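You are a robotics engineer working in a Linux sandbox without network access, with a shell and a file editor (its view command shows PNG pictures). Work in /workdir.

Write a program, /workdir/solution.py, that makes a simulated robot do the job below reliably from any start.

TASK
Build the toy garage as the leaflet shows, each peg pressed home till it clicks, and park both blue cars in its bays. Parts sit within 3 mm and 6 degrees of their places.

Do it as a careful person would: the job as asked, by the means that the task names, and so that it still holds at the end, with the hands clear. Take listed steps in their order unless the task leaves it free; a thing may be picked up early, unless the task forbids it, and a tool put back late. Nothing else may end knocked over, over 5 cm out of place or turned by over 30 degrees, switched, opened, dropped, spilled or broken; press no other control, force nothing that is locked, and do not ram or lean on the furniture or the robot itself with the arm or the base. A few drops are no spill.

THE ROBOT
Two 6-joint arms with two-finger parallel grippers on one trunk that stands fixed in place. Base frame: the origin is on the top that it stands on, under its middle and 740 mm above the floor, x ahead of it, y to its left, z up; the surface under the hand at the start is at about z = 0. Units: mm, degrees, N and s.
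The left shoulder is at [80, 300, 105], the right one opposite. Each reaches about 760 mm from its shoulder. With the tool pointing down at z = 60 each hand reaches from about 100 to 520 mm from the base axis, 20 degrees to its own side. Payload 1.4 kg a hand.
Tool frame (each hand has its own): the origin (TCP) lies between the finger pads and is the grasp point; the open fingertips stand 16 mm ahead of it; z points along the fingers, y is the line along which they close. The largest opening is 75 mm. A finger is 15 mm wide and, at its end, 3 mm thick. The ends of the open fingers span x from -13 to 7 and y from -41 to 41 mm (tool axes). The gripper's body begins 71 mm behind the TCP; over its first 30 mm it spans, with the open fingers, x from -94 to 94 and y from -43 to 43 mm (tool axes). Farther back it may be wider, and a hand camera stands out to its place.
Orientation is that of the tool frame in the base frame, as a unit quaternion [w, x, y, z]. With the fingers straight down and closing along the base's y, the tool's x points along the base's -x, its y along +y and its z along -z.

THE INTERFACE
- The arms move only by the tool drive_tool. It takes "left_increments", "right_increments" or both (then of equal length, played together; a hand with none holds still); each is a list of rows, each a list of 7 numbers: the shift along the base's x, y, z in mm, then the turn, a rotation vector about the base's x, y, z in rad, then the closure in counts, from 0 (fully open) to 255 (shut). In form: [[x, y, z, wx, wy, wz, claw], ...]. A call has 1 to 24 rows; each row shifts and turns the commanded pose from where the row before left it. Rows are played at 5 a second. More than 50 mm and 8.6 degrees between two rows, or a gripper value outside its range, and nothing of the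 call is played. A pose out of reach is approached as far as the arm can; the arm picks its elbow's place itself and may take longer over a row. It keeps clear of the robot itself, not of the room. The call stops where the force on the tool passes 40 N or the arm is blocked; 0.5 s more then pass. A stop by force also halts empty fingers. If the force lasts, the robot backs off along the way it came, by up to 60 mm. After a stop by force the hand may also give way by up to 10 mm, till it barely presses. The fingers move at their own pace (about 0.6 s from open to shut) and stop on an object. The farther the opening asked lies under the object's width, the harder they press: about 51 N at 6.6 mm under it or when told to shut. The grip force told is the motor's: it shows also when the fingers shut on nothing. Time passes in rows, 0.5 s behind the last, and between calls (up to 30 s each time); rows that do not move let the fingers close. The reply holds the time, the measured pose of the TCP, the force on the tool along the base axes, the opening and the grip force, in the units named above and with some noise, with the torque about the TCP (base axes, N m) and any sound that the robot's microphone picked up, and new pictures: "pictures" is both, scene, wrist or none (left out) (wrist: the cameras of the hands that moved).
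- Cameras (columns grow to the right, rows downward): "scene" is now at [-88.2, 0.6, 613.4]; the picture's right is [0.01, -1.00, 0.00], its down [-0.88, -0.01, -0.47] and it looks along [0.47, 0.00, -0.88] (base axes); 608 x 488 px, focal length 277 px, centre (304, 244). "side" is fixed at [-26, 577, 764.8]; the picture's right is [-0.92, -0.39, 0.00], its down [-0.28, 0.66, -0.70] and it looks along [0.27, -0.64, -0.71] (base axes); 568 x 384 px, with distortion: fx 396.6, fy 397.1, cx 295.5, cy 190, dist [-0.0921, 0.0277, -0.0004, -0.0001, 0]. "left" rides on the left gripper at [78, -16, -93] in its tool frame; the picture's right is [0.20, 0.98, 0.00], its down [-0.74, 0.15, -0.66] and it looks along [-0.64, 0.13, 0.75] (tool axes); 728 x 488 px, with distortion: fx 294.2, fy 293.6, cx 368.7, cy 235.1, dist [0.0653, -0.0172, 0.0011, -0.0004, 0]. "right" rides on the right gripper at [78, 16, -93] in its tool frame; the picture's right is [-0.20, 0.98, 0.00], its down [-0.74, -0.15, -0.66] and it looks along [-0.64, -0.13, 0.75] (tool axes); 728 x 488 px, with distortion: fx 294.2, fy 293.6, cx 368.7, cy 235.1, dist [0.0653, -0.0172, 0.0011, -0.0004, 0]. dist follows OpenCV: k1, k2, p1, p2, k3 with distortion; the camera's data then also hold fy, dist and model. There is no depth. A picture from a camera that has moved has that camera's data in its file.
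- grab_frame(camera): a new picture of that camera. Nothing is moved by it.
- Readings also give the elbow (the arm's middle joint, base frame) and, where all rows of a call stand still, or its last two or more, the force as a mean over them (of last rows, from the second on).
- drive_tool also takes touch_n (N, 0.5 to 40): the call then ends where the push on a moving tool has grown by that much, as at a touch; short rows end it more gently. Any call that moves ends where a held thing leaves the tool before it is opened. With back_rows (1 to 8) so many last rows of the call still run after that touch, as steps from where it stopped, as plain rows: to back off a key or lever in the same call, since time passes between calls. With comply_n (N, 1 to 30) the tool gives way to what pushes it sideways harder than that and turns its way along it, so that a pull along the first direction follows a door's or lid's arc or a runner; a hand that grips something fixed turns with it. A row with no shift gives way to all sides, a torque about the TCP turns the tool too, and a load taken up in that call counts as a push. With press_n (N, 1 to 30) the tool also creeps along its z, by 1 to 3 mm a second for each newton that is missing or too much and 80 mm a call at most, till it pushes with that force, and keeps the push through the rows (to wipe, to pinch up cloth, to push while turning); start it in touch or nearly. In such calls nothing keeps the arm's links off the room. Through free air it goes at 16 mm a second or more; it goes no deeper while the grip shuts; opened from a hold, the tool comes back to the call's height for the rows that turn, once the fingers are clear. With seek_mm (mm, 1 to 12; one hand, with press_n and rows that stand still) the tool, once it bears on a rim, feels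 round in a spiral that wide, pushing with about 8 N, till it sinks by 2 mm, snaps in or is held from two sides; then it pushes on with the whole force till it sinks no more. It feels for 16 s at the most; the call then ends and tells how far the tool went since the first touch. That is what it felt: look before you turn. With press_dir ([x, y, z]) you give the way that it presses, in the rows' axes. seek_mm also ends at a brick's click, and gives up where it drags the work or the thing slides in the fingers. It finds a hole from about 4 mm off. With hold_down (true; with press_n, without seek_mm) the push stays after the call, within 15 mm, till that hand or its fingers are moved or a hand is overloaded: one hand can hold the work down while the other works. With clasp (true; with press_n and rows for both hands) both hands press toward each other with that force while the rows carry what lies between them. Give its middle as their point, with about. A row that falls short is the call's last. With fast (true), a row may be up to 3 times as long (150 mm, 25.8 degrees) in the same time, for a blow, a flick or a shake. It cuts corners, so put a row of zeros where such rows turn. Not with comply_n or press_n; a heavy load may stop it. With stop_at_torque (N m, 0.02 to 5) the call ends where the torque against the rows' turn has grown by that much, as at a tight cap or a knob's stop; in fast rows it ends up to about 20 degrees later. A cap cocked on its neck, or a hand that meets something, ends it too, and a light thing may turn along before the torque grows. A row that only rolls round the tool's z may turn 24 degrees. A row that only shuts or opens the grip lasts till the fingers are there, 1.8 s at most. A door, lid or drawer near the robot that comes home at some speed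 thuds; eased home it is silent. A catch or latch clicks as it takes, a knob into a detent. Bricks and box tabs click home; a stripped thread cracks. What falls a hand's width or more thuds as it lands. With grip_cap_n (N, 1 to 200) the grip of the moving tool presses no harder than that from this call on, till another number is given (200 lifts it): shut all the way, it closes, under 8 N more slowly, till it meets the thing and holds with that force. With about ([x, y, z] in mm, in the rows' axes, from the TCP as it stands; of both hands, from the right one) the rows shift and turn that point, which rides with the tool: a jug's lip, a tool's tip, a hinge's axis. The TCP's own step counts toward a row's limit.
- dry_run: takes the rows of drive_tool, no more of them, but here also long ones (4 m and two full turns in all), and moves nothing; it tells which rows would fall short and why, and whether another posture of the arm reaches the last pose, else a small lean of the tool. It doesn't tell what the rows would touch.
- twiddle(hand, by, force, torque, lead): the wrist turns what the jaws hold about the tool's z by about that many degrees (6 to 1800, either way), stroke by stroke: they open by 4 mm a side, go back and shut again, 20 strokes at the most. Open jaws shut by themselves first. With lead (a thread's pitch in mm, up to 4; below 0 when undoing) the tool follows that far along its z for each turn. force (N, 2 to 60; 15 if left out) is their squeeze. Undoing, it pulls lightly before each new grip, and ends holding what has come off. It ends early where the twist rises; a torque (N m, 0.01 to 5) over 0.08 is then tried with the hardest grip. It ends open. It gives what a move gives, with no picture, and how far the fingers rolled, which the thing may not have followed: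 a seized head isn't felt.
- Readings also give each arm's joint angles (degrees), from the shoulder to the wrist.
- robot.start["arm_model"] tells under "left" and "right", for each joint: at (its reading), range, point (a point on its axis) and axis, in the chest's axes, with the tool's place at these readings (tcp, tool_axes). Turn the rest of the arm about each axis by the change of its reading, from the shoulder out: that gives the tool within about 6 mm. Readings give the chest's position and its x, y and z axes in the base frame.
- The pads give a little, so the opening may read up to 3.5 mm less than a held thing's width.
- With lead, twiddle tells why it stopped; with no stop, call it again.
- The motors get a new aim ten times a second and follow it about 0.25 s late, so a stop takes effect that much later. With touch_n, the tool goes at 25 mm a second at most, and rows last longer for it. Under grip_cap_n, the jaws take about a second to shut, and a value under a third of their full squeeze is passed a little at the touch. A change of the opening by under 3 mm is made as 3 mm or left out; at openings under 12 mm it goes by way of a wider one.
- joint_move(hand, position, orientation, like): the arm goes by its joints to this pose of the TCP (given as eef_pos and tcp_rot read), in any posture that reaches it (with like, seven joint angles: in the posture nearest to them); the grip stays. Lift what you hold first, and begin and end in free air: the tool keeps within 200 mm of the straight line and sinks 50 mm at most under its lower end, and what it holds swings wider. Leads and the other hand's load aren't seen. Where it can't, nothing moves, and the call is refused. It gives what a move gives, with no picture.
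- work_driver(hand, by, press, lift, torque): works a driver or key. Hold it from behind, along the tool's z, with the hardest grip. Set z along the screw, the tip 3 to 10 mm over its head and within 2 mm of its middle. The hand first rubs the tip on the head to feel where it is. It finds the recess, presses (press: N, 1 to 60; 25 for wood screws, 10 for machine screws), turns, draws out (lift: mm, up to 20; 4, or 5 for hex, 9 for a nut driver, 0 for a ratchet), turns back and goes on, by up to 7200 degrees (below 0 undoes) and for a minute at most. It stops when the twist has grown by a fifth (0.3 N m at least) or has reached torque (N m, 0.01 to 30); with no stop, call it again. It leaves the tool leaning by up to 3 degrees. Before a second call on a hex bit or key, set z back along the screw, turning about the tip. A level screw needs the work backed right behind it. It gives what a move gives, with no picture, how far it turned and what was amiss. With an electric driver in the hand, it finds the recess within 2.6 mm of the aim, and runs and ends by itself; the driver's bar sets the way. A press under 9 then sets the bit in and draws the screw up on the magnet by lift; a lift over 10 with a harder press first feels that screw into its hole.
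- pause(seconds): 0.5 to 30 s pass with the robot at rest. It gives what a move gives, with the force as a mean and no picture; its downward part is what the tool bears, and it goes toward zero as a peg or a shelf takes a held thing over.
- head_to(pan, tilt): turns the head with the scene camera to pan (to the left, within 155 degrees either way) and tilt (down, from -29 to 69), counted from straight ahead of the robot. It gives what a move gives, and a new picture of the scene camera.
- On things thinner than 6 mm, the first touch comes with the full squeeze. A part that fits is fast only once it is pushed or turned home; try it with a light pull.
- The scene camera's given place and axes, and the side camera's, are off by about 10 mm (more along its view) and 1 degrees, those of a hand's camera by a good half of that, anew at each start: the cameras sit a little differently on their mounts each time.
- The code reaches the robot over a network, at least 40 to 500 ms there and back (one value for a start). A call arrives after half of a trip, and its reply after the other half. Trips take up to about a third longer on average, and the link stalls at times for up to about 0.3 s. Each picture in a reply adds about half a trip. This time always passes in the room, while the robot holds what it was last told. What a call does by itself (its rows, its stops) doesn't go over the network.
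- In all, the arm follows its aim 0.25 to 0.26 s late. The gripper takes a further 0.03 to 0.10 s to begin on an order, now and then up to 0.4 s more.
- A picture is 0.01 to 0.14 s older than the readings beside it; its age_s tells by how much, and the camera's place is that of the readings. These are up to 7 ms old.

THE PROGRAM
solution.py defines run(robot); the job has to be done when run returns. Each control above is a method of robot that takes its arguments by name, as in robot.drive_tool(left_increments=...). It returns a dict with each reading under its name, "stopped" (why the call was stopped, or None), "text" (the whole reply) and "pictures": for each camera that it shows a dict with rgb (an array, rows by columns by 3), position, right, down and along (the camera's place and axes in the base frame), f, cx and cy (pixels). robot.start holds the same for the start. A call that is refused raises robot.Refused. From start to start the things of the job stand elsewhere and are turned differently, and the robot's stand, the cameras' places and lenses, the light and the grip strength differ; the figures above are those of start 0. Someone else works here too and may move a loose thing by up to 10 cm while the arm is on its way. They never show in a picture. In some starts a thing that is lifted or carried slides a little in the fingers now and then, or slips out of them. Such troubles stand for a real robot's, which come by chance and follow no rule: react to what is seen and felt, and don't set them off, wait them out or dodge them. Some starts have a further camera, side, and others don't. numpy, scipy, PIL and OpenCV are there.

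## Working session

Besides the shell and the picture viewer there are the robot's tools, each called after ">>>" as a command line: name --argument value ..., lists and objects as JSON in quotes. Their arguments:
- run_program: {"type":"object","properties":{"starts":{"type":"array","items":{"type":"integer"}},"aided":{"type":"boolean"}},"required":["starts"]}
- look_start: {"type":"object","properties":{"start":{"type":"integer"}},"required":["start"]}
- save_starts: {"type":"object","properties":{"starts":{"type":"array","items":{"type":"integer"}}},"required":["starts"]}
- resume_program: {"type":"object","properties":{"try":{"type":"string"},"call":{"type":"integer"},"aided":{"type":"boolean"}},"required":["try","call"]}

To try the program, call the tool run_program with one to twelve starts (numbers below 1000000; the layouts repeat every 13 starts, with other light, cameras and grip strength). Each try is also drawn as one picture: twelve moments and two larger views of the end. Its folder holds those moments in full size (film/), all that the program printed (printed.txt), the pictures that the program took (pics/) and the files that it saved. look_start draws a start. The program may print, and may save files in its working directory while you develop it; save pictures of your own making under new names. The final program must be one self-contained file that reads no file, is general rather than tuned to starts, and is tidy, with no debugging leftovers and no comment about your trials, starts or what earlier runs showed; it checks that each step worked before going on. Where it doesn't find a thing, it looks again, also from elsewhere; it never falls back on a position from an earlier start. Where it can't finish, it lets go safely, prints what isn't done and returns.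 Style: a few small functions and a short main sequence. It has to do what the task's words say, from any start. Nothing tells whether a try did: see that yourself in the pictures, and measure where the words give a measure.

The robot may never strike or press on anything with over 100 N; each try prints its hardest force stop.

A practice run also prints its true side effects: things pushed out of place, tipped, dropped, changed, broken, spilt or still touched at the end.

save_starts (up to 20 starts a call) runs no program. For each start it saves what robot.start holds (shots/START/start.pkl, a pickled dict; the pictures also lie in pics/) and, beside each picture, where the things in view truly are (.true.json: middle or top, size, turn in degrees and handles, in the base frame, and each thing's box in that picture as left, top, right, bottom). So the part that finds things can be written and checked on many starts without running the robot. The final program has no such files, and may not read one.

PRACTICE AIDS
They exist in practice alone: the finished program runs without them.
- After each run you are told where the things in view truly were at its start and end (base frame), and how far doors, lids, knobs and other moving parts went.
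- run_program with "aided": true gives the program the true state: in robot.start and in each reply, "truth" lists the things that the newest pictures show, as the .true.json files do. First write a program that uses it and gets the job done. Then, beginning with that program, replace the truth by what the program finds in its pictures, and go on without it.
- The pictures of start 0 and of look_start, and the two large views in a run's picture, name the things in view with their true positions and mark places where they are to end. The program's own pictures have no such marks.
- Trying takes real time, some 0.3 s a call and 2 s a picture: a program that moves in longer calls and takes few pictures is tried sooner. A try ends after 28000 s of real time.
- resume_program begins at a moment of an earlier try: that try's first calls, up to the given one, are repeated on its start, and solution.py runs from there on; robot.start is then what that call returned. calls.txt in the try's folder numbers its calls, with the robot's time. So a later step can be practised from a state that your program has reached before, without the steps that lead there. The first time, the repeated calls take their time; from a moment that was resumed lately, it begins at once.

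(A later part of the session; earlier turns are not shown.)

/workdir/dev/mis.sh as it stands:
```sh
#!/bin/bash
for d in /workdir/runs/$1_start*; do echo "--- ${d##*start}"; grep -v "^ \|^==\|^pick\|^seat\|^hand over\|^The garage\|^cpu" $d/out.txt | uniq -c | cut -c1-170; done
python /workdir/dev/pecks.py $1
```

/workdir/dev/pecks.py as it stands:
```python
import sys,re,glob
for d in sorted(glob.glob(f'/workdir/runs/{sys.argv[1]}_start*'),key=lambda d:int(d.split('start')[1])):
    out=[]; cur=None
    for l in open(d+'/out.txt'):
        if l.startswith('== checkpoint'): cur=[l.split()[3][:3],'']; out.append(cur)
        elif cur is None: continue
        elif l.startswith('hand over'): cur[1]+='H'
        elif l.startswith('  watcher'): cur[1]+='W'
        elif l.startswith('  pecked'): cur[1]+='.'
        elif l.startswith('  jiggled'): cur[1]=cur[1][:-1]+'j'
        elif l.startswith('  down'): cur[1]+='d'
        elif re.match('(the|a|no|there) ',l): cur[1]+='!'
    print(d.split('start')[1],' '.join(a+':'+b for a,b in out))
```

```bash
cd /workdir && bash dev/mis.sh 033 2>&1 | cut -c1-220 | head -150
```

```text
--- 74
      1 a pump is not where it was
--- 75
      1 a pump is not where it was
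      1 a car is not where it was
      1 a railing is not where it was
--- 76
      1 the right arm was stopped: stopped in row 19 (right hand): the held thing left the tool; the commanded pose is now the measured one
--- 77
--- 78
      1 a pillar goes down without a click
      1 a base is not where it was
      1 the base is not to be seen
      1 the right arm was stopped: stopped in row 14 (right hand): the held thing left the tool; the commanded pose is now the measured one
      1 a base is not where it was
      1 the base is not to be seen
      1 a base is not where it was
      1 the base is not to be seen
      1 a base is not where it was
      1 Giving up: a base is not where it was. Not in place: pillar, pillar, pillar, deck, ramp, sign, lamp, lamp, car, car, railing, railing
--- 79
      1 a car stands askew
--- 80
--- 81
      1 the left arm was stopped: stopped in row 12 (left hand): the held thing left the tool; the commanded pose is now the measured one
      2 the right arm was stopped: stopped in row 3 (right hand): the arm was blocked; the commanded pose is now the measured one
      1 a pillar goes down without a click
      1 a lamp is not where it was
      1 a lamp goes down without a click
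      1 a base is not where it was
      1 the base is not to be seen
      1 a base is not where it was
      1 the base is not to be seen
      1 a base is not where it was
      1 the base is not to be seen
      1 a base is not where it was
      1 Giving up: a base is not where it was. Not in place: lamp, lamp, car, car, railing, railing
--- 82
      2 a pump is not where it was
      1 the left hand has missed
      1 the right arm was stopped: stopped in row 8 (right hand): the force on the tool passed its limit at 46 N (the readings are from after the stop) (hand on the other
      1 the right arm was stopped: stopped in row 8 (right hand): the force on the tool passed its limit at 47 N (the readings are from after the stop) (hand on the other
      1 the right arm was stopped: stopped in row 6 (right hand): the force on the tool passed its limit at 44 N (the readings are from after the stop) (hand on the other
      1 the right arm was stopped: stopped in row 4 (right hand): the force on the tool passed its limit at 50 N (the readings are from after the stop) (hand on the other
      1 the right arm was stopped: stopped in row 4 (right hand): the force on the tool passed its limit at 53 N (the readings are from after the stop) (hand on the other
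      1 the right arm was stopped: stopped in row 8 (left hand): the force on the tool passed its limit at 45 N (the readings are from after the stop) (hand on the other 
      1 the right arm was stopped: out of reach
      1 Giving up: the right arm was stopped: out of reach. Not in place: pump, pillar, pillar, pillar, pillar, deck, ramp, sign, lamp, lamp, car, car, railing, railing
      3 the left arm cannot go that way
--- 86
      1 a pump is not where it was
      1 a ramp cannot be seated as it is held
      1 a sign goes down without a click
      1 a base is not where it was
      1 the base is not to be seen
      1 a base is not where it was
      1 the base is not to be seen
      1 a base is not where it was
      1 a sign goes down without a click
      1 a base is not where it was
      1 the base is not to be seen
      1 Giving up: the base is not to be seen. Not in place: sign, lamp, lamp, car, car, railing, railing
74 pum:.d pum:! pum:HHW.d pil:.d pil:.d pil:.d pil:.d dec:W.d ram:jd sig:jd lam:j.d lam:.d car:. car:HH. rai:HHj.d rai:Hjd
75 pum:! pum:HW.d pum:H.d pil:.d pil:.d pil:.d pil:jd dec:W.d ram:.d sig:jjd lam:.d lam:.d car:. car:! car:W. rai:! rai:HW.d rai:H.d
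76 pum:HH.d pum:HH! pum:HHW.d pil:.d pil:.d pil:.d pil:HHj.d dec:HHW.d ram:H.d sig:.d lam:.d lam:.d car:. car:. rai:HH.d rai:HH.d
77 pum:HH.d pum:HH.d pil:jd pil:jd pil:jjW.d pil:jd dec:W.d ram:jd sig:.d lam:.d lam:jd car:. car:. rai:jd rai:HH.d
78 pum:jd pum:H.d pil:jd pil:.d.d! pil:W!!! pil:W!! pil:W!! pil:W!
79 pum:H.d pum:H.d pil:.d pil:jd pil:HHjd pil:HHH.d dec:Wj.d ram:j.d sig:HH.d lam:jd lam:jjd car:.! car:W. car:. rai:H.d rai:H.d
80 pum:H.d pum:Hjd pil:.d pil:j.d pil:.d pil:HHH.d dec:Wj.d ram:HH.d sig:.d lam:.d lam:.d car:. car:. rai:Hj.d rai:H.d
81 pum:H.d pum:HHH! pum:HW.d pil:.d pil:HH.d pil:HH.d pil:jd!jd!! pil:Wjd dec:W.d ram:HHjd sig:HH.d lam:! lam:HW.d.d! lam:HW!! lam:W!! lam:W!! lam:W!
82 pum:! pum:HHW.d pum:! pum:H! pum:H!!!!!!!!!!
86 pum:! pum:HW.d pum:H.d pil:jd pil:jd pil:.d pil:HH.d dec:W.d ram:H! ram:HHHW.d sig:.d.d! sig:W!! sig:W!! sig:W! sig:W.djd! sig:W!!
```

```bash
cd /workdir && wc -l src/*.py && cat src/i_skills.py
```

```text
    99 src/a_geom.py
   205 src/b_parts.py
   240 src/c_arm.py
   272 src/d_view.py
   183 src/e_find.py
   170 src/f_room.py
   204 src/g_plan.py
   186 src/h_survey.py
   469 src/i_skills.py
    90 src/j_main.py
  2118 total
# ---------------------------------------------------------------- handling parts

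HELD = np.array([3, 0.5, 3, 0.7, 4, 0.7])
STILL_HELD = np.array([0.7, 0.4, 0.7, 0.5, 1, 0.5])
SEEN_HELD = np.array([3, 2, 3, 1, 3, 1])
RESTING = np.array([1, 1, 1, 0.7, 0.7, 1.5])
SLIDING = np.array([1.5, 1.5, 0.01, 0.01, 0.01, 1])
PARKED_CAR = np.array([3, 3, 0.5, 0.3, 0.3, 4])
ASTRAY = np.array([3, 3, 3, 0.6, 0.6, 0.6])


def agreement(found):
    """Above zero if the outlines were mostly found."""
    return sum((share - 0.45) * count for part, (share, count) in found.items() if part.shape not in TRAYS)


def bearings(bench, view, marks, rough=False):
    """Corrects the reckoning of the arm that took the view, and the marks' places, by the best of several fits.

    Returns the share found of each mark's outline, and the number of samples looked for.
    """
    shown = [part for part in marks if view.shows(apply(part.pose, part.shape.points[:60])).mean() > 0.1]
    doubts = {part: FIXED if part.carrier else SLIDING if part.shape in (BASE, *TRAYS) else RESTING for part in shown}
    solid, places, fits = [part for part in shown if part.shape not in TRAYS] or shown, [part.place for part in shown], []

    def restore(slack, fitted=places):
        view.place(slack)
        for part, place in zip(shown, fitted):
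            part.place = place

    def fit(slack, reaches, spread=None):
        restore(slack)
        if spread:
            align(view, solid, spread)
        found = adjust([view], doubts, bench.parts, reaches, slack=ASTRAY)
        close, sought = sum(Sighting(view, part, bench.parts, 2).closeness for part in solid)
        fits.append(((close - norm(view.slack / ASTRAY) ** 2 / 6) / (sought + 1), found, view.slack, [part.place for part in shown]))

    if not shown:
        return {}
    fit(np.zeros(6), (6, 4, 2.5, 2))
    fit(np.zeros(6), (20, 14, 9, 6, 4, 2.5, 2))
    if rough:
        fit(np.zeros(6), (12, 8, 5, 3, 2), [5, 5, 5, 1, 1, 1])
    for nearer in (-6, 6):
        fit(max(fits, key=first)[2] + np.r_[nearer * view.arm.camera[:3, Z], 0, 0, 0], (14, 9, 6, 4, 2.5, 2))
    _, found, slack, fitted = max(fits, key=first)
    restore(slack, fitted)
    dbg_view(bench, view, found)  #dbg
    if agreement(found) > 0:
        view.arm.drift, places = view.tool @ inv(view.arm.pose) @ view.arm.drift, fitted
    restore(np.zeros(6), places)
    return found


def check_load(bench, arm, views=(), doubts=STILL_HELD):
    """Finds how the part sits in the hand, from the views or else from a new one of the hand's own camera."""
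    load, views, spread = arm.load, views or [bench.look(arm)], HELD
    if any(view.arm is arm for view in views):
        slid = load.place @ arm.grasp
        load.place = twist(np.r_[slid[:3, 3], rotvec(slid)] * [1, 0, 1, 0, 1, 0]) @ inv(arm.grasp)
    else:
        doubts = spread = SEEN_HELD
    fit = arm.gap > 1.5 and track(views, load, doubts, spread, bench.parts)
    dbg_load(bench, arm, views, fit)  #dbg
    if fit < 0.4:
        raise Gone(load)


def opening(bench, arm, tool, gap):
    """How wide to open for a grasp: wider than needed, where there is room for it."""
    q, other = arm.solve(tool @ BACK_OFF, LEAN), bench.other(arm).lagging
    room = np.array([bench.clearance(arm, q, hand_balls(gap + 6 * k), 0, other=other).min() for k in range(6)])
    return min(75, gap + 6 * max(0, (np.minimum.accumulate(room) > min(room[0], 2.5) - 0.5).sum() - 3))


def sight(bench, arm, part, marks, rough):
    """Makes sure where the part lies from the hand that is to take it."""
    view = bench.look(arm)
    found = bearings(bench, view, marks, rough)
    if part.carrier:
        if agreement(found) < 0 and found[part][1] > 25:
            track([view], part, SEEN_HELD, SEEN_HELD * [1, 1, 1, 1, 3, 1], bench.parts)
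            raise Trouble(f'the {arm.name} hand does not see what it is to take')
    elif track([view], part, LOOSE / 2, LOOSE, bench.parts) < 0.5:
        raise Gone(part)
    for mark, (share, count) in found.items():
        if count > 80 and share < 0.2 and mark.shape in KIT and mark is not part and not bench.mishaps:
            raise Gone(mark.carrier or mark)


def take(bench, arm, part, grip, marks):
    """Brings the open hand round the part, looking twice on the way, and shuts it."""
    grasp, width, arm.leeway = grip
    arm.open(opening(bench, arm, part.pose @ grasp, arm.leeway))
    dbg('  open', arm.gap, arm.leeway)  #dbg
    bench.travel(arm, arm.solve(part.pose @ grasp @ BACK_OFF[3], LEAN), min(part.lowest, 4))
    for rough, ahead, allowed in ((True, BACK_OFF[1], 4), (False, EYE, 2.5)):
        sight(bench, arm, part, marks, rough)
        if not rough:
            arm.settle(part.pose @ grasp @ BACK_OFF[1], (0, 0, 10), [2.5, 2.5, 4, 4, 4, 4], tries=2)
        arm.line(part.pose @ grasp @ ahead)
        dbg('  line', six(inv(part.pose @ grasp @ ahead) @ arm.pose), arm.force)  #dbg
        if norm(arm.force) > TOUCH and norm((inv(part.pose @ grasp @ ahead) @ arm.pose)[:3, 3]) > allowed + 1.5:
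            arm.line(arm.pose @ BACK_OFF[2], must=False)
            raise Trouble(f'the {arm.name} hand has met something')
    arm.settle(part.pose @ grasp, (0, 0, 5), [1.5, 1.5, 1.5, 3, 3, 3])
    dbg('  at grasp', six(inv(part.pose @ grasp) @ arm.pose), arm.force)  #dbg
    arm.relax()
    place = inv(arm.pose) @ part.pose
    arm.shut()
    dbg('  gap', arm.gap, width, arm.force)  #dbg
    if not max(1.5, 0.6 * width - 1) < arm.gap < width + (3.5 if part.carrier else 1):
        let_go(arm)
        raise Trouble(f'the {arm.name} hand has missed') if part.carrier else Gone(part)
    arm.load, arm.grasp, part.carrier, part.place = part, grasp, arm, place


def let_go(arm):
    """Opens the hand a little and draws it back."""
    arm.load = None
    arm.open(arm.leeway)
    arm.line(arm.pose @ BACK_OFF[3], must=False)


def fetch(bench, shape, seat):
    """Picks up whichever loose part of that kind suits the seat best, but first one that lies on the garage."""
    loose = [part for part in bench.parts if part.shape is shape and not part.carrier]
    if not loose:
        raise Trouble(f'no {shape.name} is to be seen')
    part, arm, grip = choose_pick(bench, [part for part in loose if part.lowest > 10] or loose, bench.base.pose @ seat)
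    dbg('pick', part.shape.name, part.centre, arm.name, grip[1:], (part.pose @ grip[0])[:3, 2])  #dbg
    bench.park(bench.other(arm))
    part.source = part.pose
    bench.tried.append((arm, part.pose @ grip[0]))
    marks = [mark for mark in bench.parts if norm(mark.centre - part.centre) < max(130, mark.shape.radius + 30)]
    take(bench, arm, part, grip, marks)
    arm.line(raised(arm.pose, 35), must=False)
    check_load(bench, arm, doubts=HELD / 2)
    return part


def hand_over(bench, part, grip, posture):
    giver, taker = part.carrier, bench.other(part.carrier)
    dbg('hand over', grip[1], posture)  #dbg
    bench.park(taker)
    bench.travel(giver, posture)
    check_load(bench, giver)
    take(bench, taker, part, grip, [part])
    let_go(giver)
    bench.park(giver)
    check_load(bench, taker, doubts=HELD / 2)


def pass_on(bench, part, seat):
    """Passes the part from hand to hand till it is held so that it can be seated. Returns the seat, turned to suit."""
    for hand_overs in (3, 2, 1, 0):
        arm = part.carrier
        direct = seat_costs(bench, arm, part, bench.base.pose @ seat, inv(part.place)[None], np.array([arm.leeway]))[:, 0]
        dbg('  direct', arm.name, direct)  #dbg
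        if direct.min() < HAND_OVER_COST + 1 or not hand_overs:
            break
        costs = costs_to_go(bench, part, bench.base.pose @ seat, hand_overs - 1)[int(arm is bench.arms[0])]
        costs += GRASPS[part.shape].meeting(inv(part.place), arm.leeway) * (1 + bench.rng.random(len(costs)) * bench.mishaps)
        cost, grip, posture = choose_hand_over(bench, part, costs)
        dbg('  via', costs.min(), cost)  #dbg
        if cost >= direct.min():
            break
        hand_over(bench, part, grip, posture)
    if not np.isfinite(direct.min()):
        raise Gone(part, 'cannot be seated as it is held')
    return seat @ part.shape.turns[direct.argmin()]


def set_aside(bench, arm):
    """Lays what the hand holds back where it came from or on a free spot near it, if need be as it hangs."""
    part, count = arm.load, 2000
    hanging = shift(*-part.centre[:2], -part.lowest) @ part.pose
    kinds = bench.rng.integers(len(part.shape.rests) + 1, size=count)
    spots = bench.rng.uniform([130, bench.middle - 420, 4], [430, bench.middle + 420, 4], (count, 3))
    poses = shift(*spots.T) @ turn(Z, bench.rng.uniform(0, 360, count)) @ np.array([hanging, *part.shape.rests])[kinds]
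    poses[0], kinds[0] = raised(part.source, 2), 1
    costs = norm(poses[:, :3, 3] - part.source[:3, 3]) / 100 + 20 * (kinds == 0)
    for other in bench.parts:
        if other is not part:
            room = np.minimum(other.shape.solids.distance(apply(inv(other.pose) @ poses, part.shape.points[:90])).min(1),
                              part.shape.solids.distance(apply(inv(poses) @ other.pose, other.shape.points[:40])).min(1))
            costs += 10 * np.maximum((1.5 if other.shape in TRAYS else 12) - room, 0)
    corners = apply(poses, part.shape.box)
    feet = np.min([norm(corners[..., :2] - a.foot[:2, 3]).min(1) - 100 for a in bench.arms], 0)
    costs += 10 * np.maximum(20 - np.minimum(feet, bench.room.distance(apply(poses, part.shape.points[:90])).min(1)), 0) * (
        np.arange(count) > 0)
    tools = poses @ inv(part.place)
    costs += stop_costs(bench, arm, part, tools, np.full(count, arm.leeway), 2)[0]
    if not np.isfinite(costs.min()):
        raise Trouble(f'there is no room to lay the {part.shape.name} down')
    bench.park(bench.other(arm))
    bench.travel(arm, arm.solve(raised(tools[costs.argmin()], 35), LEAN))
    for height in range(20, -10, -4):
        if arm.force[Z] < 3:
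            arm.line(raised(tools[costs.argmin()], height), must=False)
    arm.relax()
    part.attach(None)
    let_go(arm)


def push(arm, tool, point, forces):
    """Pushes ever harder, straight down, from that pose of the tool. Tells whether something has snapped home."""
    q = arm.solve(tool)
    try:
        for force in forces:
            if 'snap' not in arm.heard and norm(arm.force) < 31:
                arm.drive([q + arm.sag + strain(arm.frames(q), apply(tool, point), -force * UPRIGHT)], 2)
                dbg('  press', force, apply(arm.pose, point) - apply(tool, point), arm.force)  #dbg
    except Trouble as stop:
        print(stop)
    arm.drive([q + arm.sag])
    return 'snap' in arm.heard


PEG_HEIGHT = {PUMP: 9, PILLAR: 10, DECK: 12, RAMP: 9, SIGN: 9, LAMP: 9, RAIL: 8, CAR: 2}
STAND_OFF = 3


class Seating:
    """Bringing a held part into its seat. bias: by how much the seat is taken to be off where it is seen."""

    def __init__(self, bench, part, seat):
        self.bench, self.part, self.seat, self.arm, self.bias = bench, part, seat, part.carrier, np.zeros(3)
        self.contact, self.lookers, self.presses = PEG_HEIGHT[part.shape], [self.arm], 0
        self.marks = [p for p in bench.parts if bench.base in (p, p.carrier) and (p.place[Z, 3] > 80) == (seat[Z, 3] > 85)]

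    @property
    def home(self):
        """The tool's pose when the part is seated."""
        return shift(*self.bias) @ self.bench.base.pose @ self.seat @ inv(self.part.place)

    @property
    def point(self):
        """The socket, in the tool's frame."""
        return apply(self.part.place, self.part.shape.socket)

    @property
    def socket(self):
        return apply(self.arm.pose, self.point)

    @property
    def off(self):
        """How far the socket is from its place."""
        return self.socket - apply(self.home, self.point)

    def look(self, rough=False):
        views = [self.bench.look(arm) for arm in self.lookers]
        views = [view for view in views if agreement(bearings(self.bench, view, self.marks, rough)) > 5]
        if not views:
            raise Gone(self.bench.base)
        check_load(self.bench, self.arm, views[-1:])
        if len(views) > 1:
            self.cross_check(*views)
        dbg('  off', self.off, rotvec(self.arm.pose @ inv(self.home)))  #dbg

    def cross_check(self, watching, own):
        """Puts the socket where the two views agree, each counting little along its own line of sight."""
        seen, others = Part(self.part.shape, self.part.pose), [part for part in self.bench.parts if part is not self.part]
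        fit = track([watching], seen, ASTRAY, ASTRAY, others)
        if fit > 0.55:
            sights = unit(np.array([view.pose[:3, 3] for view in (watching, own)]) - self.socket)
            theirs, mine = np.eye(3) - 0.95 * sights[:, None] * sights[..., None]
            miss = apply(seen.pose, self.part.shape.socket) - self.socket
            self.arm.drift = shift(*np.linalg.solve(theirs + mine, theirs @ miss)) @ self.arm.drift
            dbg('      cross', round(fit, 2), miss, np.linalg.solve(theirs + mine, theirs @ miss))  #dbg
        dbg_load(self.bench, self.arm, [watching], fit)  #dbg

    def call_watcher(self):
        """Has the other hand look on from another side; for the deck, which hides its seat, that hand alone looks."""
        bench, watcher, socket = self.bench, self.bench.other(self.arm), self.socket
        postures, costs = bench.outlooks(watcher, socket, 30, self.arm.lagging)
        if len(postures):
            watcher.open(75)
            lens, cameras = bench.look(watcher), watcher.frames(postures)[-1] @ watcher.camera
            around = bench.rng.permutation(np.concatenate([apply(mark.pose, mark.shape.points) for mark in self.marks]))
            around = around[norm(around - socket) < self.part.shape.radius + 70]
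            points = np.r_[apply(self.part.pose, self.part.shape.points[:50]), around[:50]]
            framed = lens.free[lens.index(apply(inv(cameras), points))] > 160
            own = unit(apply(self.arm.pose, self.arm.camera[:3, 3]) - socket)
            costs += 3 * (unit(cameras[:, :3, 3] - socket) @ own) ** 2 + abs(postures - watcher.lagging).sum(1) / 400
            costs -= bench.clearance(watcher, postures, bench.laden(watcher), -50, other=self.arm.lagging) / 8
            costs -= 12 * framed.mean(1)
            best = min(np.argsort(costs)[:120], key=lambda k: costs[k] - 12 * (
                framed[k] & bench.unhidden(self.arm, points, cameras[k, :3, 3])).mean())
            dbg('  watcher', len(postures), cameras[best, :3, 3] - socket, framed[best].mean(), bench.unhidden(self.arm, points, cameras[best, :3, 3]).mean())  #dbg
            bench.travel(watcher, postures[best], 30)
            self.lookers = [watcher] if self.part.shape is DECK else [watcher, self.arm]

    def approach(self):
        """Comes to stand just over the seat; the ramp comes from the side, to keep off the deck."""
        aside = shift(*self.bench.base.pose[:3, X] * 16 * (self.part.shape is RAMP))
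        self.bench.travel(self.arm, self.arm.solve(aside @ raised(self.home, self.contact + 28), LEAN))
        if self.part.shape is DECK or self.bench.mishaps:
            self.call_watcher()
        self.look(rough=True)
        self.arm.line(raised(self.home, self.contact + STAND_OFF + 2.5))

    def lift(self):
        """Takes the part off whatever it touches."""
        self.arm.line(raised(self.arm.pose, max(self.contact + STAND_OFF + 2 - self.off[Z], 4)))

    def aim(self):
        """Lines the socket up on the arc that the shoulder alone will take it. Returns its rise per degree."""
        if self.off[Z] < self.contact + 1 or self.arm.force[Z] > TOUCH:
            self.lift()
        arc = jacobian(self.arm.frames(self.arm.lagging), self.socket)[1]
        slant, lean = arc[:2] / arc[Z], min(2, 55 / self.part.shape.radius)
        goal = shift(*slant * (STAND_OFF + self.contact * (self.part.shape is CAR)), self.contact + STAND_OFF) @ self.home
        self.arm.settle(goal, self.point, [0.45, 0.45, 1.5, 1.3 * lean, 1.3 * lean, 0.8 * lean], slant, 4)
        dbg('  aimed', self.bias, self.off, rotvec(self.arm.pose @ inv(self.home)))  #dbg
        return arc[Z]

    def lower(self, height):
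        """Aims, then brings the socket down toward that height by the shoulder."""
        arm, rise = self.arm, self.aim()
        strokes = np.linspace(0, (height - self.off[Z]) / rise, 5)[:, None]
        arm.drive(arm.q + arm.sag + SHOULDER * (arm.friction(arm.q) + strokes), 2)
        dbg('  pecked', self.off, arm.force)  #dbg

    def jiggle(self):
        """Rubs the part round on what it has landed on, and looks where that has left it."""
        arm = self.arm
        circle = turn(Z, np.arange(0, 720, 45))[:, :3, X] * min(2.2, 1 + 0.3 * arm.force[Z])
        arm.drive([*[arm.aim + strain(arm.frames(arm.q), self.socket, force) for force in circle], arm.aim])
        dbg('  jiggled', self.off, arm.force)  #dbg
        if self.off[Z] > self.contact - 4:
            self.look()

    def press(self):
        """Pushes the part down its peg. Tells whether it is home: the deck, which has no catch, when it is low enough."""
        self.bias = self.bias + (self.off - np.clip(self.off, -0.7, 0.7)) * [1, 1, 0]
        self.arm.line(self.home)
        dbg('  down', self.off, self.arm.force)  #dbg
        if self.part.shape is DECK:
            push(self.arm, self.home, self.point, (6, 12))
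            self.look()
            return (self.off + self.bias)[Z] < 4 and norm(rotvec(self.arm.pose @ inv(self.home))) < 2.5
        self.presses += 1
        return push(self.arm, self.home, self.point, (10, 17, 22, 27, 31, 35, 39))

    def search(self, tries):
        """Tries where the peg most likely is, by what is seen and by where the part has landed so far."""
        sight = unit(apply(self.lookers[-1].pose, self.lookers[-1].camera[:3, 3]) - self.socket)
        pegs = self.bench.rng.normal(size=(2000, 4)) @ np.r_[0.6 * np.eye(3), [1.7 / len(self.lookers) * sight]]
        near, odds = abs(pegs[:, None, :2] - pegs[:300, :2]).max(2) < 0.9, np.ones(len(pegs))
        for k in range(tries):
            self.bias = np.average(pegs, 0, odds * near[:, (odds @ near).argmax()]) * (k > 0)
            self.look()
            self.lower(self.contact - 6)
            misses = [self.off + self.bias - pegs]
            if self.off[Z] > self.contact - 4:
                self.jiggle()
                misses.append(self.off + self.bias - pegs)
            if self.off[Z] < self.contact - 3 and self.press():
                return True
            odds *= np.where(abs(np.array(misses)[..., :2]).max(2).min(0) < 1, 0.25, 1)
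            odds *= np.exp(-(misses[-1][:, Z] - self.contact) ** 2 / 2) + 0.05
            self.lift()
            if self.presses > 1:
                raise Gone(self.part, 'goes down without a click')
        return False

    def press_home(self):
        self.approach()
        if self.lookers == [self.arm]:
            if self.search(2):
                return
            self.arm.line(raised(self.arm.pose, 6))
            self.call_watcher()
            self.look(rough=True)
        if not self.search(6):
            raise Gone(self.part, 'does not go home')

    def set_down(self):
        self.approach()
        self.look()
        self.lower(-2)
        self.arm.relax()


def check_car(bench, view, car, seat, allowed):
    """Counts the car as parked if it is seen to stand within so many millimetres of its bay's middle."""
    bearings(bench, view, [part for part in bench.parts if part.carrier is bench.base and part.shape is not CAR
                           and part.place[Z, 3] > 80], True)
    car.carrier, car.place = bench.base, seat
    fit = track([view], car, PARKED_CAR, PARKED_CAR, bench.parts)
    off = inv(seat) @ car.place
    dbg('  parked', fit, six(off))  #dbg
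    if fit < 0.5 or norm(off[:2, 3]) > allowed or norm(rotvec(off)) > 4.5:
        car.attach(None)
        raise Gone(car) if fit < 0.5 else Trouble('a car stands askew')
    car.place = seat


def mount(bench, shape, seat):
    """Brings one part of that kind into the seat."""
    part = next((arm.load for arm in bench.arms if arm.load), None) or fetch(bench, shape, seat)
    seat = pass_on(bench, part, seat)
    arm, seating = part.carrier, Seating(bench, part, seat)
    dbg('seat', arm.name, seating.home[:3, 2], six(inv(part.place)))  #dbg
    arm.heard = ''
    try:
        seating.set_down() if shape is CAR else seating.press_home()
    except Trouble:
        if 'snap' not in arm.heard:
            raise
    if shape is CAR:
        part.attach(None)
        let_go(arm)
        check_car(bench, bench.look(arm), part, seat, 1.8)
    else:
        part.carrier, part.place = bench.base, seat
        let_go(arm)


def refind_base(bench):
    """Looks for the base again, with all that is built on it."""
    base, views = bench.base, []
    top = max([90] + [part.centre[Z] + part.shape.size[Z] / 2 for part in bench.parts if part.carrier is base])
    for target in apply(base.pose, [(90, 0, 14), (0, 50, 14), (0, -50, 14), (-60, 0, 14)]):
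        views += look_anywhere(bench, target, views, top)
    cue = next((part for part in bench.parts if part.shape is DECK and part.carrier is base), base)
    local = inv(base.pose) @ cue.pose
    found = candidates(views, cue.shape, cue.centre - 220, cue.centre + 220, local[Z, 3])
    if not found or found[0][0] < 0.4:
        raise Trouble('the base is not to be seen')
    place = max(found[0][1].place @ turn(Z, [0, 180]), key=lambda pose: pose[:3, X] @ cue.pose[:3, X]) @ inv(local)
    base.place = raised(place, -place[Z, 3])
    adjust(views, {cue: FIXED, base: FLAT}, bench.parts, (12, 8, 5, 3, 2), slack=ASTRAY / 2)


def get_clear(bench, arm):
    """Draws a hand back that is close to something."""
    if bench.clearance(arm, arm.lagging[None], bench.laden(arm), other=bench.other(arm).lagging)[0] < 12:
        arm.line(raised(arm.pose, 25) if arm.load else arm.pose @ BACK_OFF[2], must=False)


def recover(bench, trouble):
    """Gets the hands free and the picture of the table right again."""
    gone = getattr(trouble, 'part', None)
    for arm in bench.arms:
        if arm.load:
            arm.drive(still=3)
            if arm.gap < 1.5:
                gone, arm.load = arm.load, None
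                gone.attach(None)
        if not arm.load and arm.claw == 255:
            arm.open(arm.leeway)
    for arm in sorted(bench.arms, key=lambda arm: bool(arm.load)):
        get_clear(bench, arm)
        if arm.load and (arm.load is gone or bench.mishaps % 3 == 0):
            set_aside(bench, arm)
    if gone is bench.base:
        refind_base(bench)
    elif gone in bench.parts:
        bench.parts.remove(gone)
    if missing(bench):
        search(bench, [], (gone or bench.base).centre * [1, 1, 0])
    for arm in bench.arms:
        if bench.other(arm).load:
            bench.park(arm)
```

```bash
cd /workdir && cat src/c_arm.py src/j_main.py
```

```text
# ---------------------------------------------------------------- the arms

JOINT_AXES = (Z, Y, Y, Y, Z, X)
LINKS = [EYE, shift(20, 0, 105), shift(0, 0, 264) @ turn(Y, -90), shift(245, 0, 60), shift(74), EYE]
FLANGE = shift(166.3, 0, -44) @ turn(Y, 90)
JOINT_LOW, JOINT_HIGH = np.array([[-145, -85, 28, -85, -84, -114], [145, 112, 170, 85, 84, 114]])
SHOULDER = np.eye(6)[1]
LEAN = 20
BACKLASH = np.array([0.15, 0, 0, 0, 0, 0.1])
FRICTION = np.array([0.33, 0.3, 0.27, 0.6, 0.67, 0.58])  # how far a joint without load rests behind its command
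JERK = np.array([0.11, 0.15, 0.15, 0.18, 0.12, 0.12])  # how far a small step of a joint may go amiss
TOUCH = 4.5  # a force that tells of contact
STIFFNESS = np.array([80e3, 80e3, 80e3, 10e3, 10e3, 10e3])  # N mm per rad
JOINT_SETS = np.arange(64)[:, None] >> np.arange(6) & 1
CAMERA_TURN = {1: (-34.34, -27.99, 74.71), -1: (-29.5, -36.21, 96.8)}


def chain(root, q):
    """The frames of the six joints and of the tool."""
    frames = [root]
    for k, (link, axis) in enumerate(zip(LINKS, JOINT_AXES)):
        frames.append(frames[-1] @ link @ turn(axis, q[..., k]))
    return frames[1:] + [frames[-1] @ FLANGE]


def unchain(root, tool):
    """The joint angles for a pose of the tool; NaN where the arm is too short."""
    tool = inv(root) @ tool
    x, z = tool[..., :3, X], tool[..., :3, Z]
    wrist = tool[..., :3, 3] - 44 * x - 166.3 * z
    swing = np.arctan2(wrist[..., Y], wrist[..., X])
    cos, sin = np.cos(swing), np.sin(swing)
    sideways = np.arcsin(np.clip(cos * z[..., Y] - sin * z[..., X], -1, 1))
    pitch = np.arctan2(-z[..., Z], cos * z[..., X] + sin * z[..., Y])
    out, up = norm(wrist[..., :2]) - 20 - 74 * np.cos(pitch), wrist[..., Z] - 105 + 74 * np.sin(pitch)
    forearm = np.hypot(245, 60)
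    bend = (out ** 2 + up ** 2 - 264 ** 2 - forearm ** 2) / (2 * 264 * forearm)
    bend = np.arccos(np.where(abs(bend) <= 1, bend, np.nan))
    shoulder = np.arctan2(out, up) - np.arctan2(forearm * np.sin(bend), 264 + forearm * np.cos(bend))
    elbow = bend + np.arctan2(60, 245)
    across = np.stack([-sin * np.cos(pitch), cos * np.cos(pitch), 0 * pitch], -1)
    upward = np.stack([cos * np.sin(pitch), sin * np.sin(pitch), np.cos(pitch)], -1)
    roll = np.arctan2((np.cross(upward, z) * x).sum(-1), -(upward * x).sum(-1))
    return np.degrees(np.stack([swing, shoulder, elbow, pitch + np.pi / 2 - shoulder - elbow, sideways, roll], -1))


def slack_of(q):
    """Degrees left to the nearest joint limit; negative where there is no such posture."""
    return np.nan_to_num(np.minimum(q - JOINT_LOW, JOINT_HIGH - q), nan=-99).min(-1)


def outreach(q):
    """How far the wrist is ahead of the arm's upright axis, near which the arm cannot be steered."""
    upper, fore, wrist = np.moveaxis(np.radians(np.cumsum(q[..., 1:4], -1)), -1, 0)
    return 20 + 264 * np.sin(upper) + 245 * np.sin(fore) - 60 * np.cos(fore) + 74 * np.sin(wrist)


def jacobian(frames, point):
    """The shift of a point on the tool and the tool's turn, per degree of each joint (joints in rows)."""
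    axes = np.stack([frame[..., :3, axis] for frame, axis in zip(frames, JOINT_AXES)], -2)
    levers = point[..., None, :] - np.stack([frame[..., :3, 3] for frame in frames[:6]], -2)
    return np.concatenate([np.radians(np.cross(axes, levers)), axes], -1)


def strain(frames, point, force):
    """How far each joint's command has to lead, so that the point pushes with that force."""
    return np.degrees(np.degrees(jacobian(frames, point)[..., :3] @ force) / STIFFNESS)


class Arm:
    """One arm. Joint angles are those it reads; poses are true ones, as far as its errors are known.

    errors: the twist of its foot, the offsets of its joints and the twist of its camera about the TCP;
    drift: a further correction, which holds only near the present posture.
    """

    def __init__(self, robot, name, side):
        self.robot, self.name, self.side = robot, name, side
        self.foot = shift(60, 300 * side, 0)
        self.mount = twist([78, -16 * side, -93, *CAMERA_TURN[side]])
        self.errors, self.drift, self.sag, self.rubbing = np.zeros(18), EYE, np.zeros(6), FRICTION
        self.claw, self.heard, self.lagging = 0, '', None
        self.load, self.grasp, self.leeway = None, EYE, 75
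        self.take(robot.start)
        self.aim = self.q

    def take(self, reply):
        """Notes the readings of a reply."""
        a, s = reply[self.name + '_joint angles'], -self.side
        pose = chain(self.foot, np.array([s * a[0], a[1], a[3], a[4], s * (90 - a[5]), s * a[6]]))[-1]
        told = shift(*reply[self.name + '_eef_pos'])
        told[:3, :3] = Rotation.from_quat(np.roll(reply[self.name + '_tcp_rot'], -1)).as_matrix()
        told[:3, :3] = between(pose, told, [0.5])[0, :3, :3]
        self.q = unchain(self.foot, told)
        self.lagging = np.clip(self.q if self.lagging is None else self.lagging, self.q - BACKLASH, self.q + BACKLASH)
        self.gap, self.force = reply[self.name + '_gripper_width'], np.array(reply[self.name + '_ft_force'])
        self.picture = reply['pictures'].get(self.name)

    def frames(self, q):
        return chain(self.drift @ self.foot @ twist(self.errors[:6]), q + self.errors[6:12])

    def solve(self, tool, most_lean=0):
        """The joint angles for a pose. Where the wrist cannot bend so far, the tool leans out by up to so many degrees."""
        root, lean = self.drift @ self.foot @ twist(self.errors[:6]), 0
        q = unchain(root, tool) - self.errors[6:12]
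        for _ in range(3 if np.any(most_lean) else 0):
            lean = np.clip(lean + 0.7 * np.nan_to_num(q[..., 3] - JOINT_HIGH[3] + 1), 0, most_lean)
            swing, leaning = turn(Z, np.nan_to_num(q[..., 0])), tool.copy()
            leaning[..., :3, :3] = (swing @ turn(Y, -lean) @ inv(swing) @ tool)[..., :3, :3]
            q = unchain(root, leaning) - self.errors[6:12]
        return q

    @property
    def pose(self):
        return self.frames(self.lagging)[-1]

    @property
    def camera(self):
        """The camera's pose in the tool's frame."""
        return twist(self.errors[12:]) @ self.mount

    def friction(self, q):
        """How far each joint rests behind its command; the arm's own weight adds to it."""
        frames = chain(self.foot, q)
        return self.rubbing + abs(strain(frames, apply(frames[3], (30, 0, 0)), 28 * UPRIGHT)) * [0, 0.12, 0.12, 0.12, 0, 0]

    def spaced(self, postures, pace):
        """The way through the postures, in steps of at most pace mm; a low pace also keeps the joints slow."""
        way = [postures[0]]
        for q in postures[1:]:
            poses = chain(self.foot, np.linspace(way[-1], q, 9))[-1]
            far = norm(np.diff(poses[:, :3, 3], axis=0)).max() / pace
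            turned = norm(rotvec(poses[1:] @ inv(poses[:-1]))).max() / min(7.5, pace / 4)
            count = int(max(8 * far, 8 * turned, abs(q - way[-1]).max() / (pace / 10) ** 2))
            way += list(np.linspace(way[-1], q, count + 2)[1:])
        return np.array(way)

    def drive(self, aims=(), still=1, beyond=2.7, **options):
        """Takes the command through these joint angles, up to so far beyond the usual limits, then rests for some rows."""
        way = self.spaced([self.aim, *np.clip(np.reshape(aims, (-1, 6)), JOINT_LOW - beyond, JOINT_HIGH + beyond)], 45)
        way = np.r_[way, np.tile(way[-1], (still, 1))]
        poses = chain(self.foot, way)[-1]
        steps = np.c_[np.diff(poses[:, :3, 3], axis=0), np.radians(rotvec(poses[1:] @ inv(poses[:-1])))]
        for k in range(0, len(steps), 24):
            rows = {self.name + '_increments': [[*map(float, step), int(self.claw)] for step in steps[k:k + 24]]}
            if steps[k:k + 24].any() and 'fall short' in self.call('dry_run', **rows)['text']:
                if beyond > 0:
                    return self.drive(way[k + 1:], 0, -0.5, **options)
                raise Trouble(f'the {self.name} arm cannot go that way')
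            reply = self.call('drive_tool', **rows, **options)
            self.take(reply)
            self.heard += reply.get('heard', '')
            dbg_drive(self, rows, options, reply)  #dbg
            if reply['stopped'] or 'out of reach' in reply['text']:
                self.abandon(reply)
            self.aim = way[:k + 25][-1]

    def call(self, control, **arguments):
        try:
            return getattr(self.robot, control)(**arguments)
        except self.robot.Refused as refusal:
            raise Trouble(f'the {self.name} arm refuses: {refusal}')

    def abandon(self, reply):
        """Gives up a move that was cut short, with the command set to where the arm is."""
        self.aim = self.q
        if not reply['stopped']:
            place, rot, joints = (reply[f'{self.name}_{key}'] for key in ('eef_pos', 'tcp_rot', 'joint angles'))
            self.take(self.call('joint_move', hand=self.name, position=place, orientation=rot, like=joints))
        raise Trouble(f'the {self.name} arm was stopped: {reply["stopped"] or "out of reach"}')

    def learn(self, heading):
        """Notes how far the joints that have just run this way rest behind their command."""
        if norm(self.force) < TOUCH:
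            surprise = abs(heading) * (self.aim - self.q - self.sag - heading * self.friction(self.q))
            self.sag = self.sag + 0.4 * surprise
            self.rubbing = np.clip(self.rubbing + 0.08 * heading * surprise, FRICTION - 0.3, FRICTION + 0.5)

    def follow(self, postures, pace):
        """Moves through the postures, each joint's command leading by what its friction and load take."""
        way = self.spaced([self.lagging, *postures], pace)
        heading = np.clip(np.diff(way, axis=0) / 0.05, -1, 1)
        self.drive(way[1:] + self.sag + heading * (self.friction(way[1:]) + BACKLASH), 2)
        self.learn(heading[-1] * (abs(way[-1] - way[-5:][0]) > 0.5))

    def line(self, tool, must=True):
        """Moves straight to a pose, or, unless it must get there, as far toward it as the joints allow."""
        count = int(norm(tool[:3, 3] - self.pose[:3, 3]) / 8) + 1
        way = self.solve(between(self.pose, tool, np.arange(1, count + 1) / count), LEAN)
        way = way[np.minimum.accumulate(slack_of(way)) > -3]
        if must and len(way) < count:
            raise Trouble(f'the {self.name} arm cannot reach so far')
        if len(way):
            self.follow(way, 12)

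    def settle(self, tool, point, allowed, slant=(0, 0), tries=3):
        """Works off what friction has left of a move, by those joints that spoil least when they jerk.

        allowed: how far the point (given in the tool's frame) and the turn may be off, along the world's axes;
        slant: the shift along x and y that may go with each mm of height.
        """
        gauge = np.diag(1 / np.array(allowed, float))
        gauge[Z, :2] = -np.divide(slant, allowed[:2])
        for _ in range(tries):
            here = apply(self.pose, point)
            miss = np.r_[apply(tool, point) - here, rotvec(tool @ inv(self.pose))] @ gauge
            slopes = jacobian(self.frames(self.lagging), here) @ gauge * JOINT_SETS[..., None]
            steps = np.linalg.solve(slopes @ slopes.swapaxes(1, 2) + 0.02 * np.eye(6), (slopes @ miss)[..., None])[..., 0]
            jerks = JERK * [1, 1, max(1, (75 / self.q[2]) ** 2), 1, 1, 1]
            left = ((miss - (steps[:, None] @ slopes)[:, 0]) ** 2).sum(1) + (slopes ** 2).sum(2) @ jerks ** 2
            if left[0] < max(1, left.min() + 0.3) or norm(self.force) > TOUCH:
                break
            step = steps[left.argmin()]
            heading = np.sign(step)
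            step = step + (self.lagging - self.q + heading * BACKLASH) * abs(heading)
            lead, before = self.aim - self.q - self.sag, self.q
            taut = self.q + self.sag + heading * np.maximum(self.friction(self.q), heading * lead)
            self.drive([taut, taut + step / 2, taut + step], 3)
            self.learn(heading * (heading * (self.q - before) > 0.25))

    def relax(self):
        self.drive([self.q + self.sag])

    def open(self, gap):
        self.claw = np.clip(round(255 - gap * 3.37), 0, 255)
        self.drive()

    def shut(self):
        """Shuts the fingers, again and again till they come no closer."""
        for _ in range(4):
            before = self.gap
            self.open(0)
            if self.gap > before - 0.5:
                break

    def forget(self):
        """Drops what holds only near the present posture. A lasting lag means that the command has crept."""
        self.drift, self.aim, self.sag = EYE, self.aim - 0.15 * self.sag, 0.85 * self.sag


# ---------------------------------------------------------------- the job

def on_deck(x, y):
    return shift(x - 61, y, 90)


MISHAPS = (Trouble, ValueError)  # the latter: a fit or a plan that has nothing to go by

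# The leaflet's steps: a kind of part and its seats on the base.
STEPS = [(PUMP, [shift(x, 0, 14) for x in (-85, -37)]),
         (PILLAR, [shift(x, y, 14) for x in (-122, 0) for y in (-68, 68)]),
         (DECK, [shift(-61, 0, 84)]),
         (RAMP, [shift(76.1, 0, 14)]),
         (SIGN, [on_deck(-62, 0)]),
         (LAMP, [on_deck(-62, y) for y in (-41, 41)]),
         (CAR, [on_deck(0, y) for y in (-34, 34)]),
         (RAIL, [on_deck(0, y) for y in (-73, 73)])]


def jobs(bench):
    """The seats that are still empty, in the leaflet's order; within a step, the far ones first."""
    built = np.array([part.place[:3, 3] for part in bench.parts if part.carrier is bench.base] + [np.zeros(3)])
    return [(shape, seat) for shape, seats in STEPS for seat in sorted(seats, key=lambda s: -(bench.base.pose @ s)[X, 3])
            if norm(built - seat[:3, 3]).min() > 10]


def check_cars(bench):
    """Looks once more at the cars, which nothing holds in their bays."""
    for car in [part for part in bench.parts if part.shape is CAR]:
        for view in look_anywhere(bench, car.centre, []):
            check_car(bench, view, car, car.place, 2.7)


def look_round(bench):
    """Surveys the table, a second and a third time if need be."""
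    for _ in range(2):
        try:
            return survey(bench)
        except MISHAPS as mishap:
            print(mishap)
    return survey(bench)


def build(bench):
    """Mounts one part after the other, recovering from mishaps."""
    trouble, checked = None, False
    while not checked:
        left = len(jobs(bench))
        try:
            if trouble:
                recover(bench, trouble)
            if left:
                dbg_mark(bench, jobs(bench)[0][0].name)  #dbg
                mount(bench, *jobs(bench)[0])
            else:
                check_cars(bench)
                checked = True
            trouble, bench.mishaps, bench.tried = None, 0, []
        except MISHAPS as mishap:
            print(mishap)
            dbg_trace(mishap)  #dbg
            trouble, bench.mishaps, bench.patience = mishap, bench.mishaps + 1, bench.patience - 1
            if bench.mishaps > 8 or not bench.patience:
                raise


def withdraw(bench):
    """Lays down what is still held and takes both hands away from the garage."""
    for arm in sorted(bench.arms, key=lambda arm: -abs(arm.lagging - arm.parked).max()):
        for _ in range(3):
            try:
                get_clear(bench, arm)
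                if arm.load:
                    set_aside(bench, arm)
                bench.park(arm)
                break
            except MISHAPS as mishap:
                print(mishap)


def run(robot):
    bench = Bench(robot)
    try:
        look_round(bench)
        build(bench)
        print('The garage is built and both cars are parked.')
    except MISHAPS as trouble:
        print(f'Giving up: {trouble}. Not in place:', ', '.join(shape.name for shape, _ in jobs(bench)) if bench.base else 'all')
    if bench.base:
        withdraw(bench)
```

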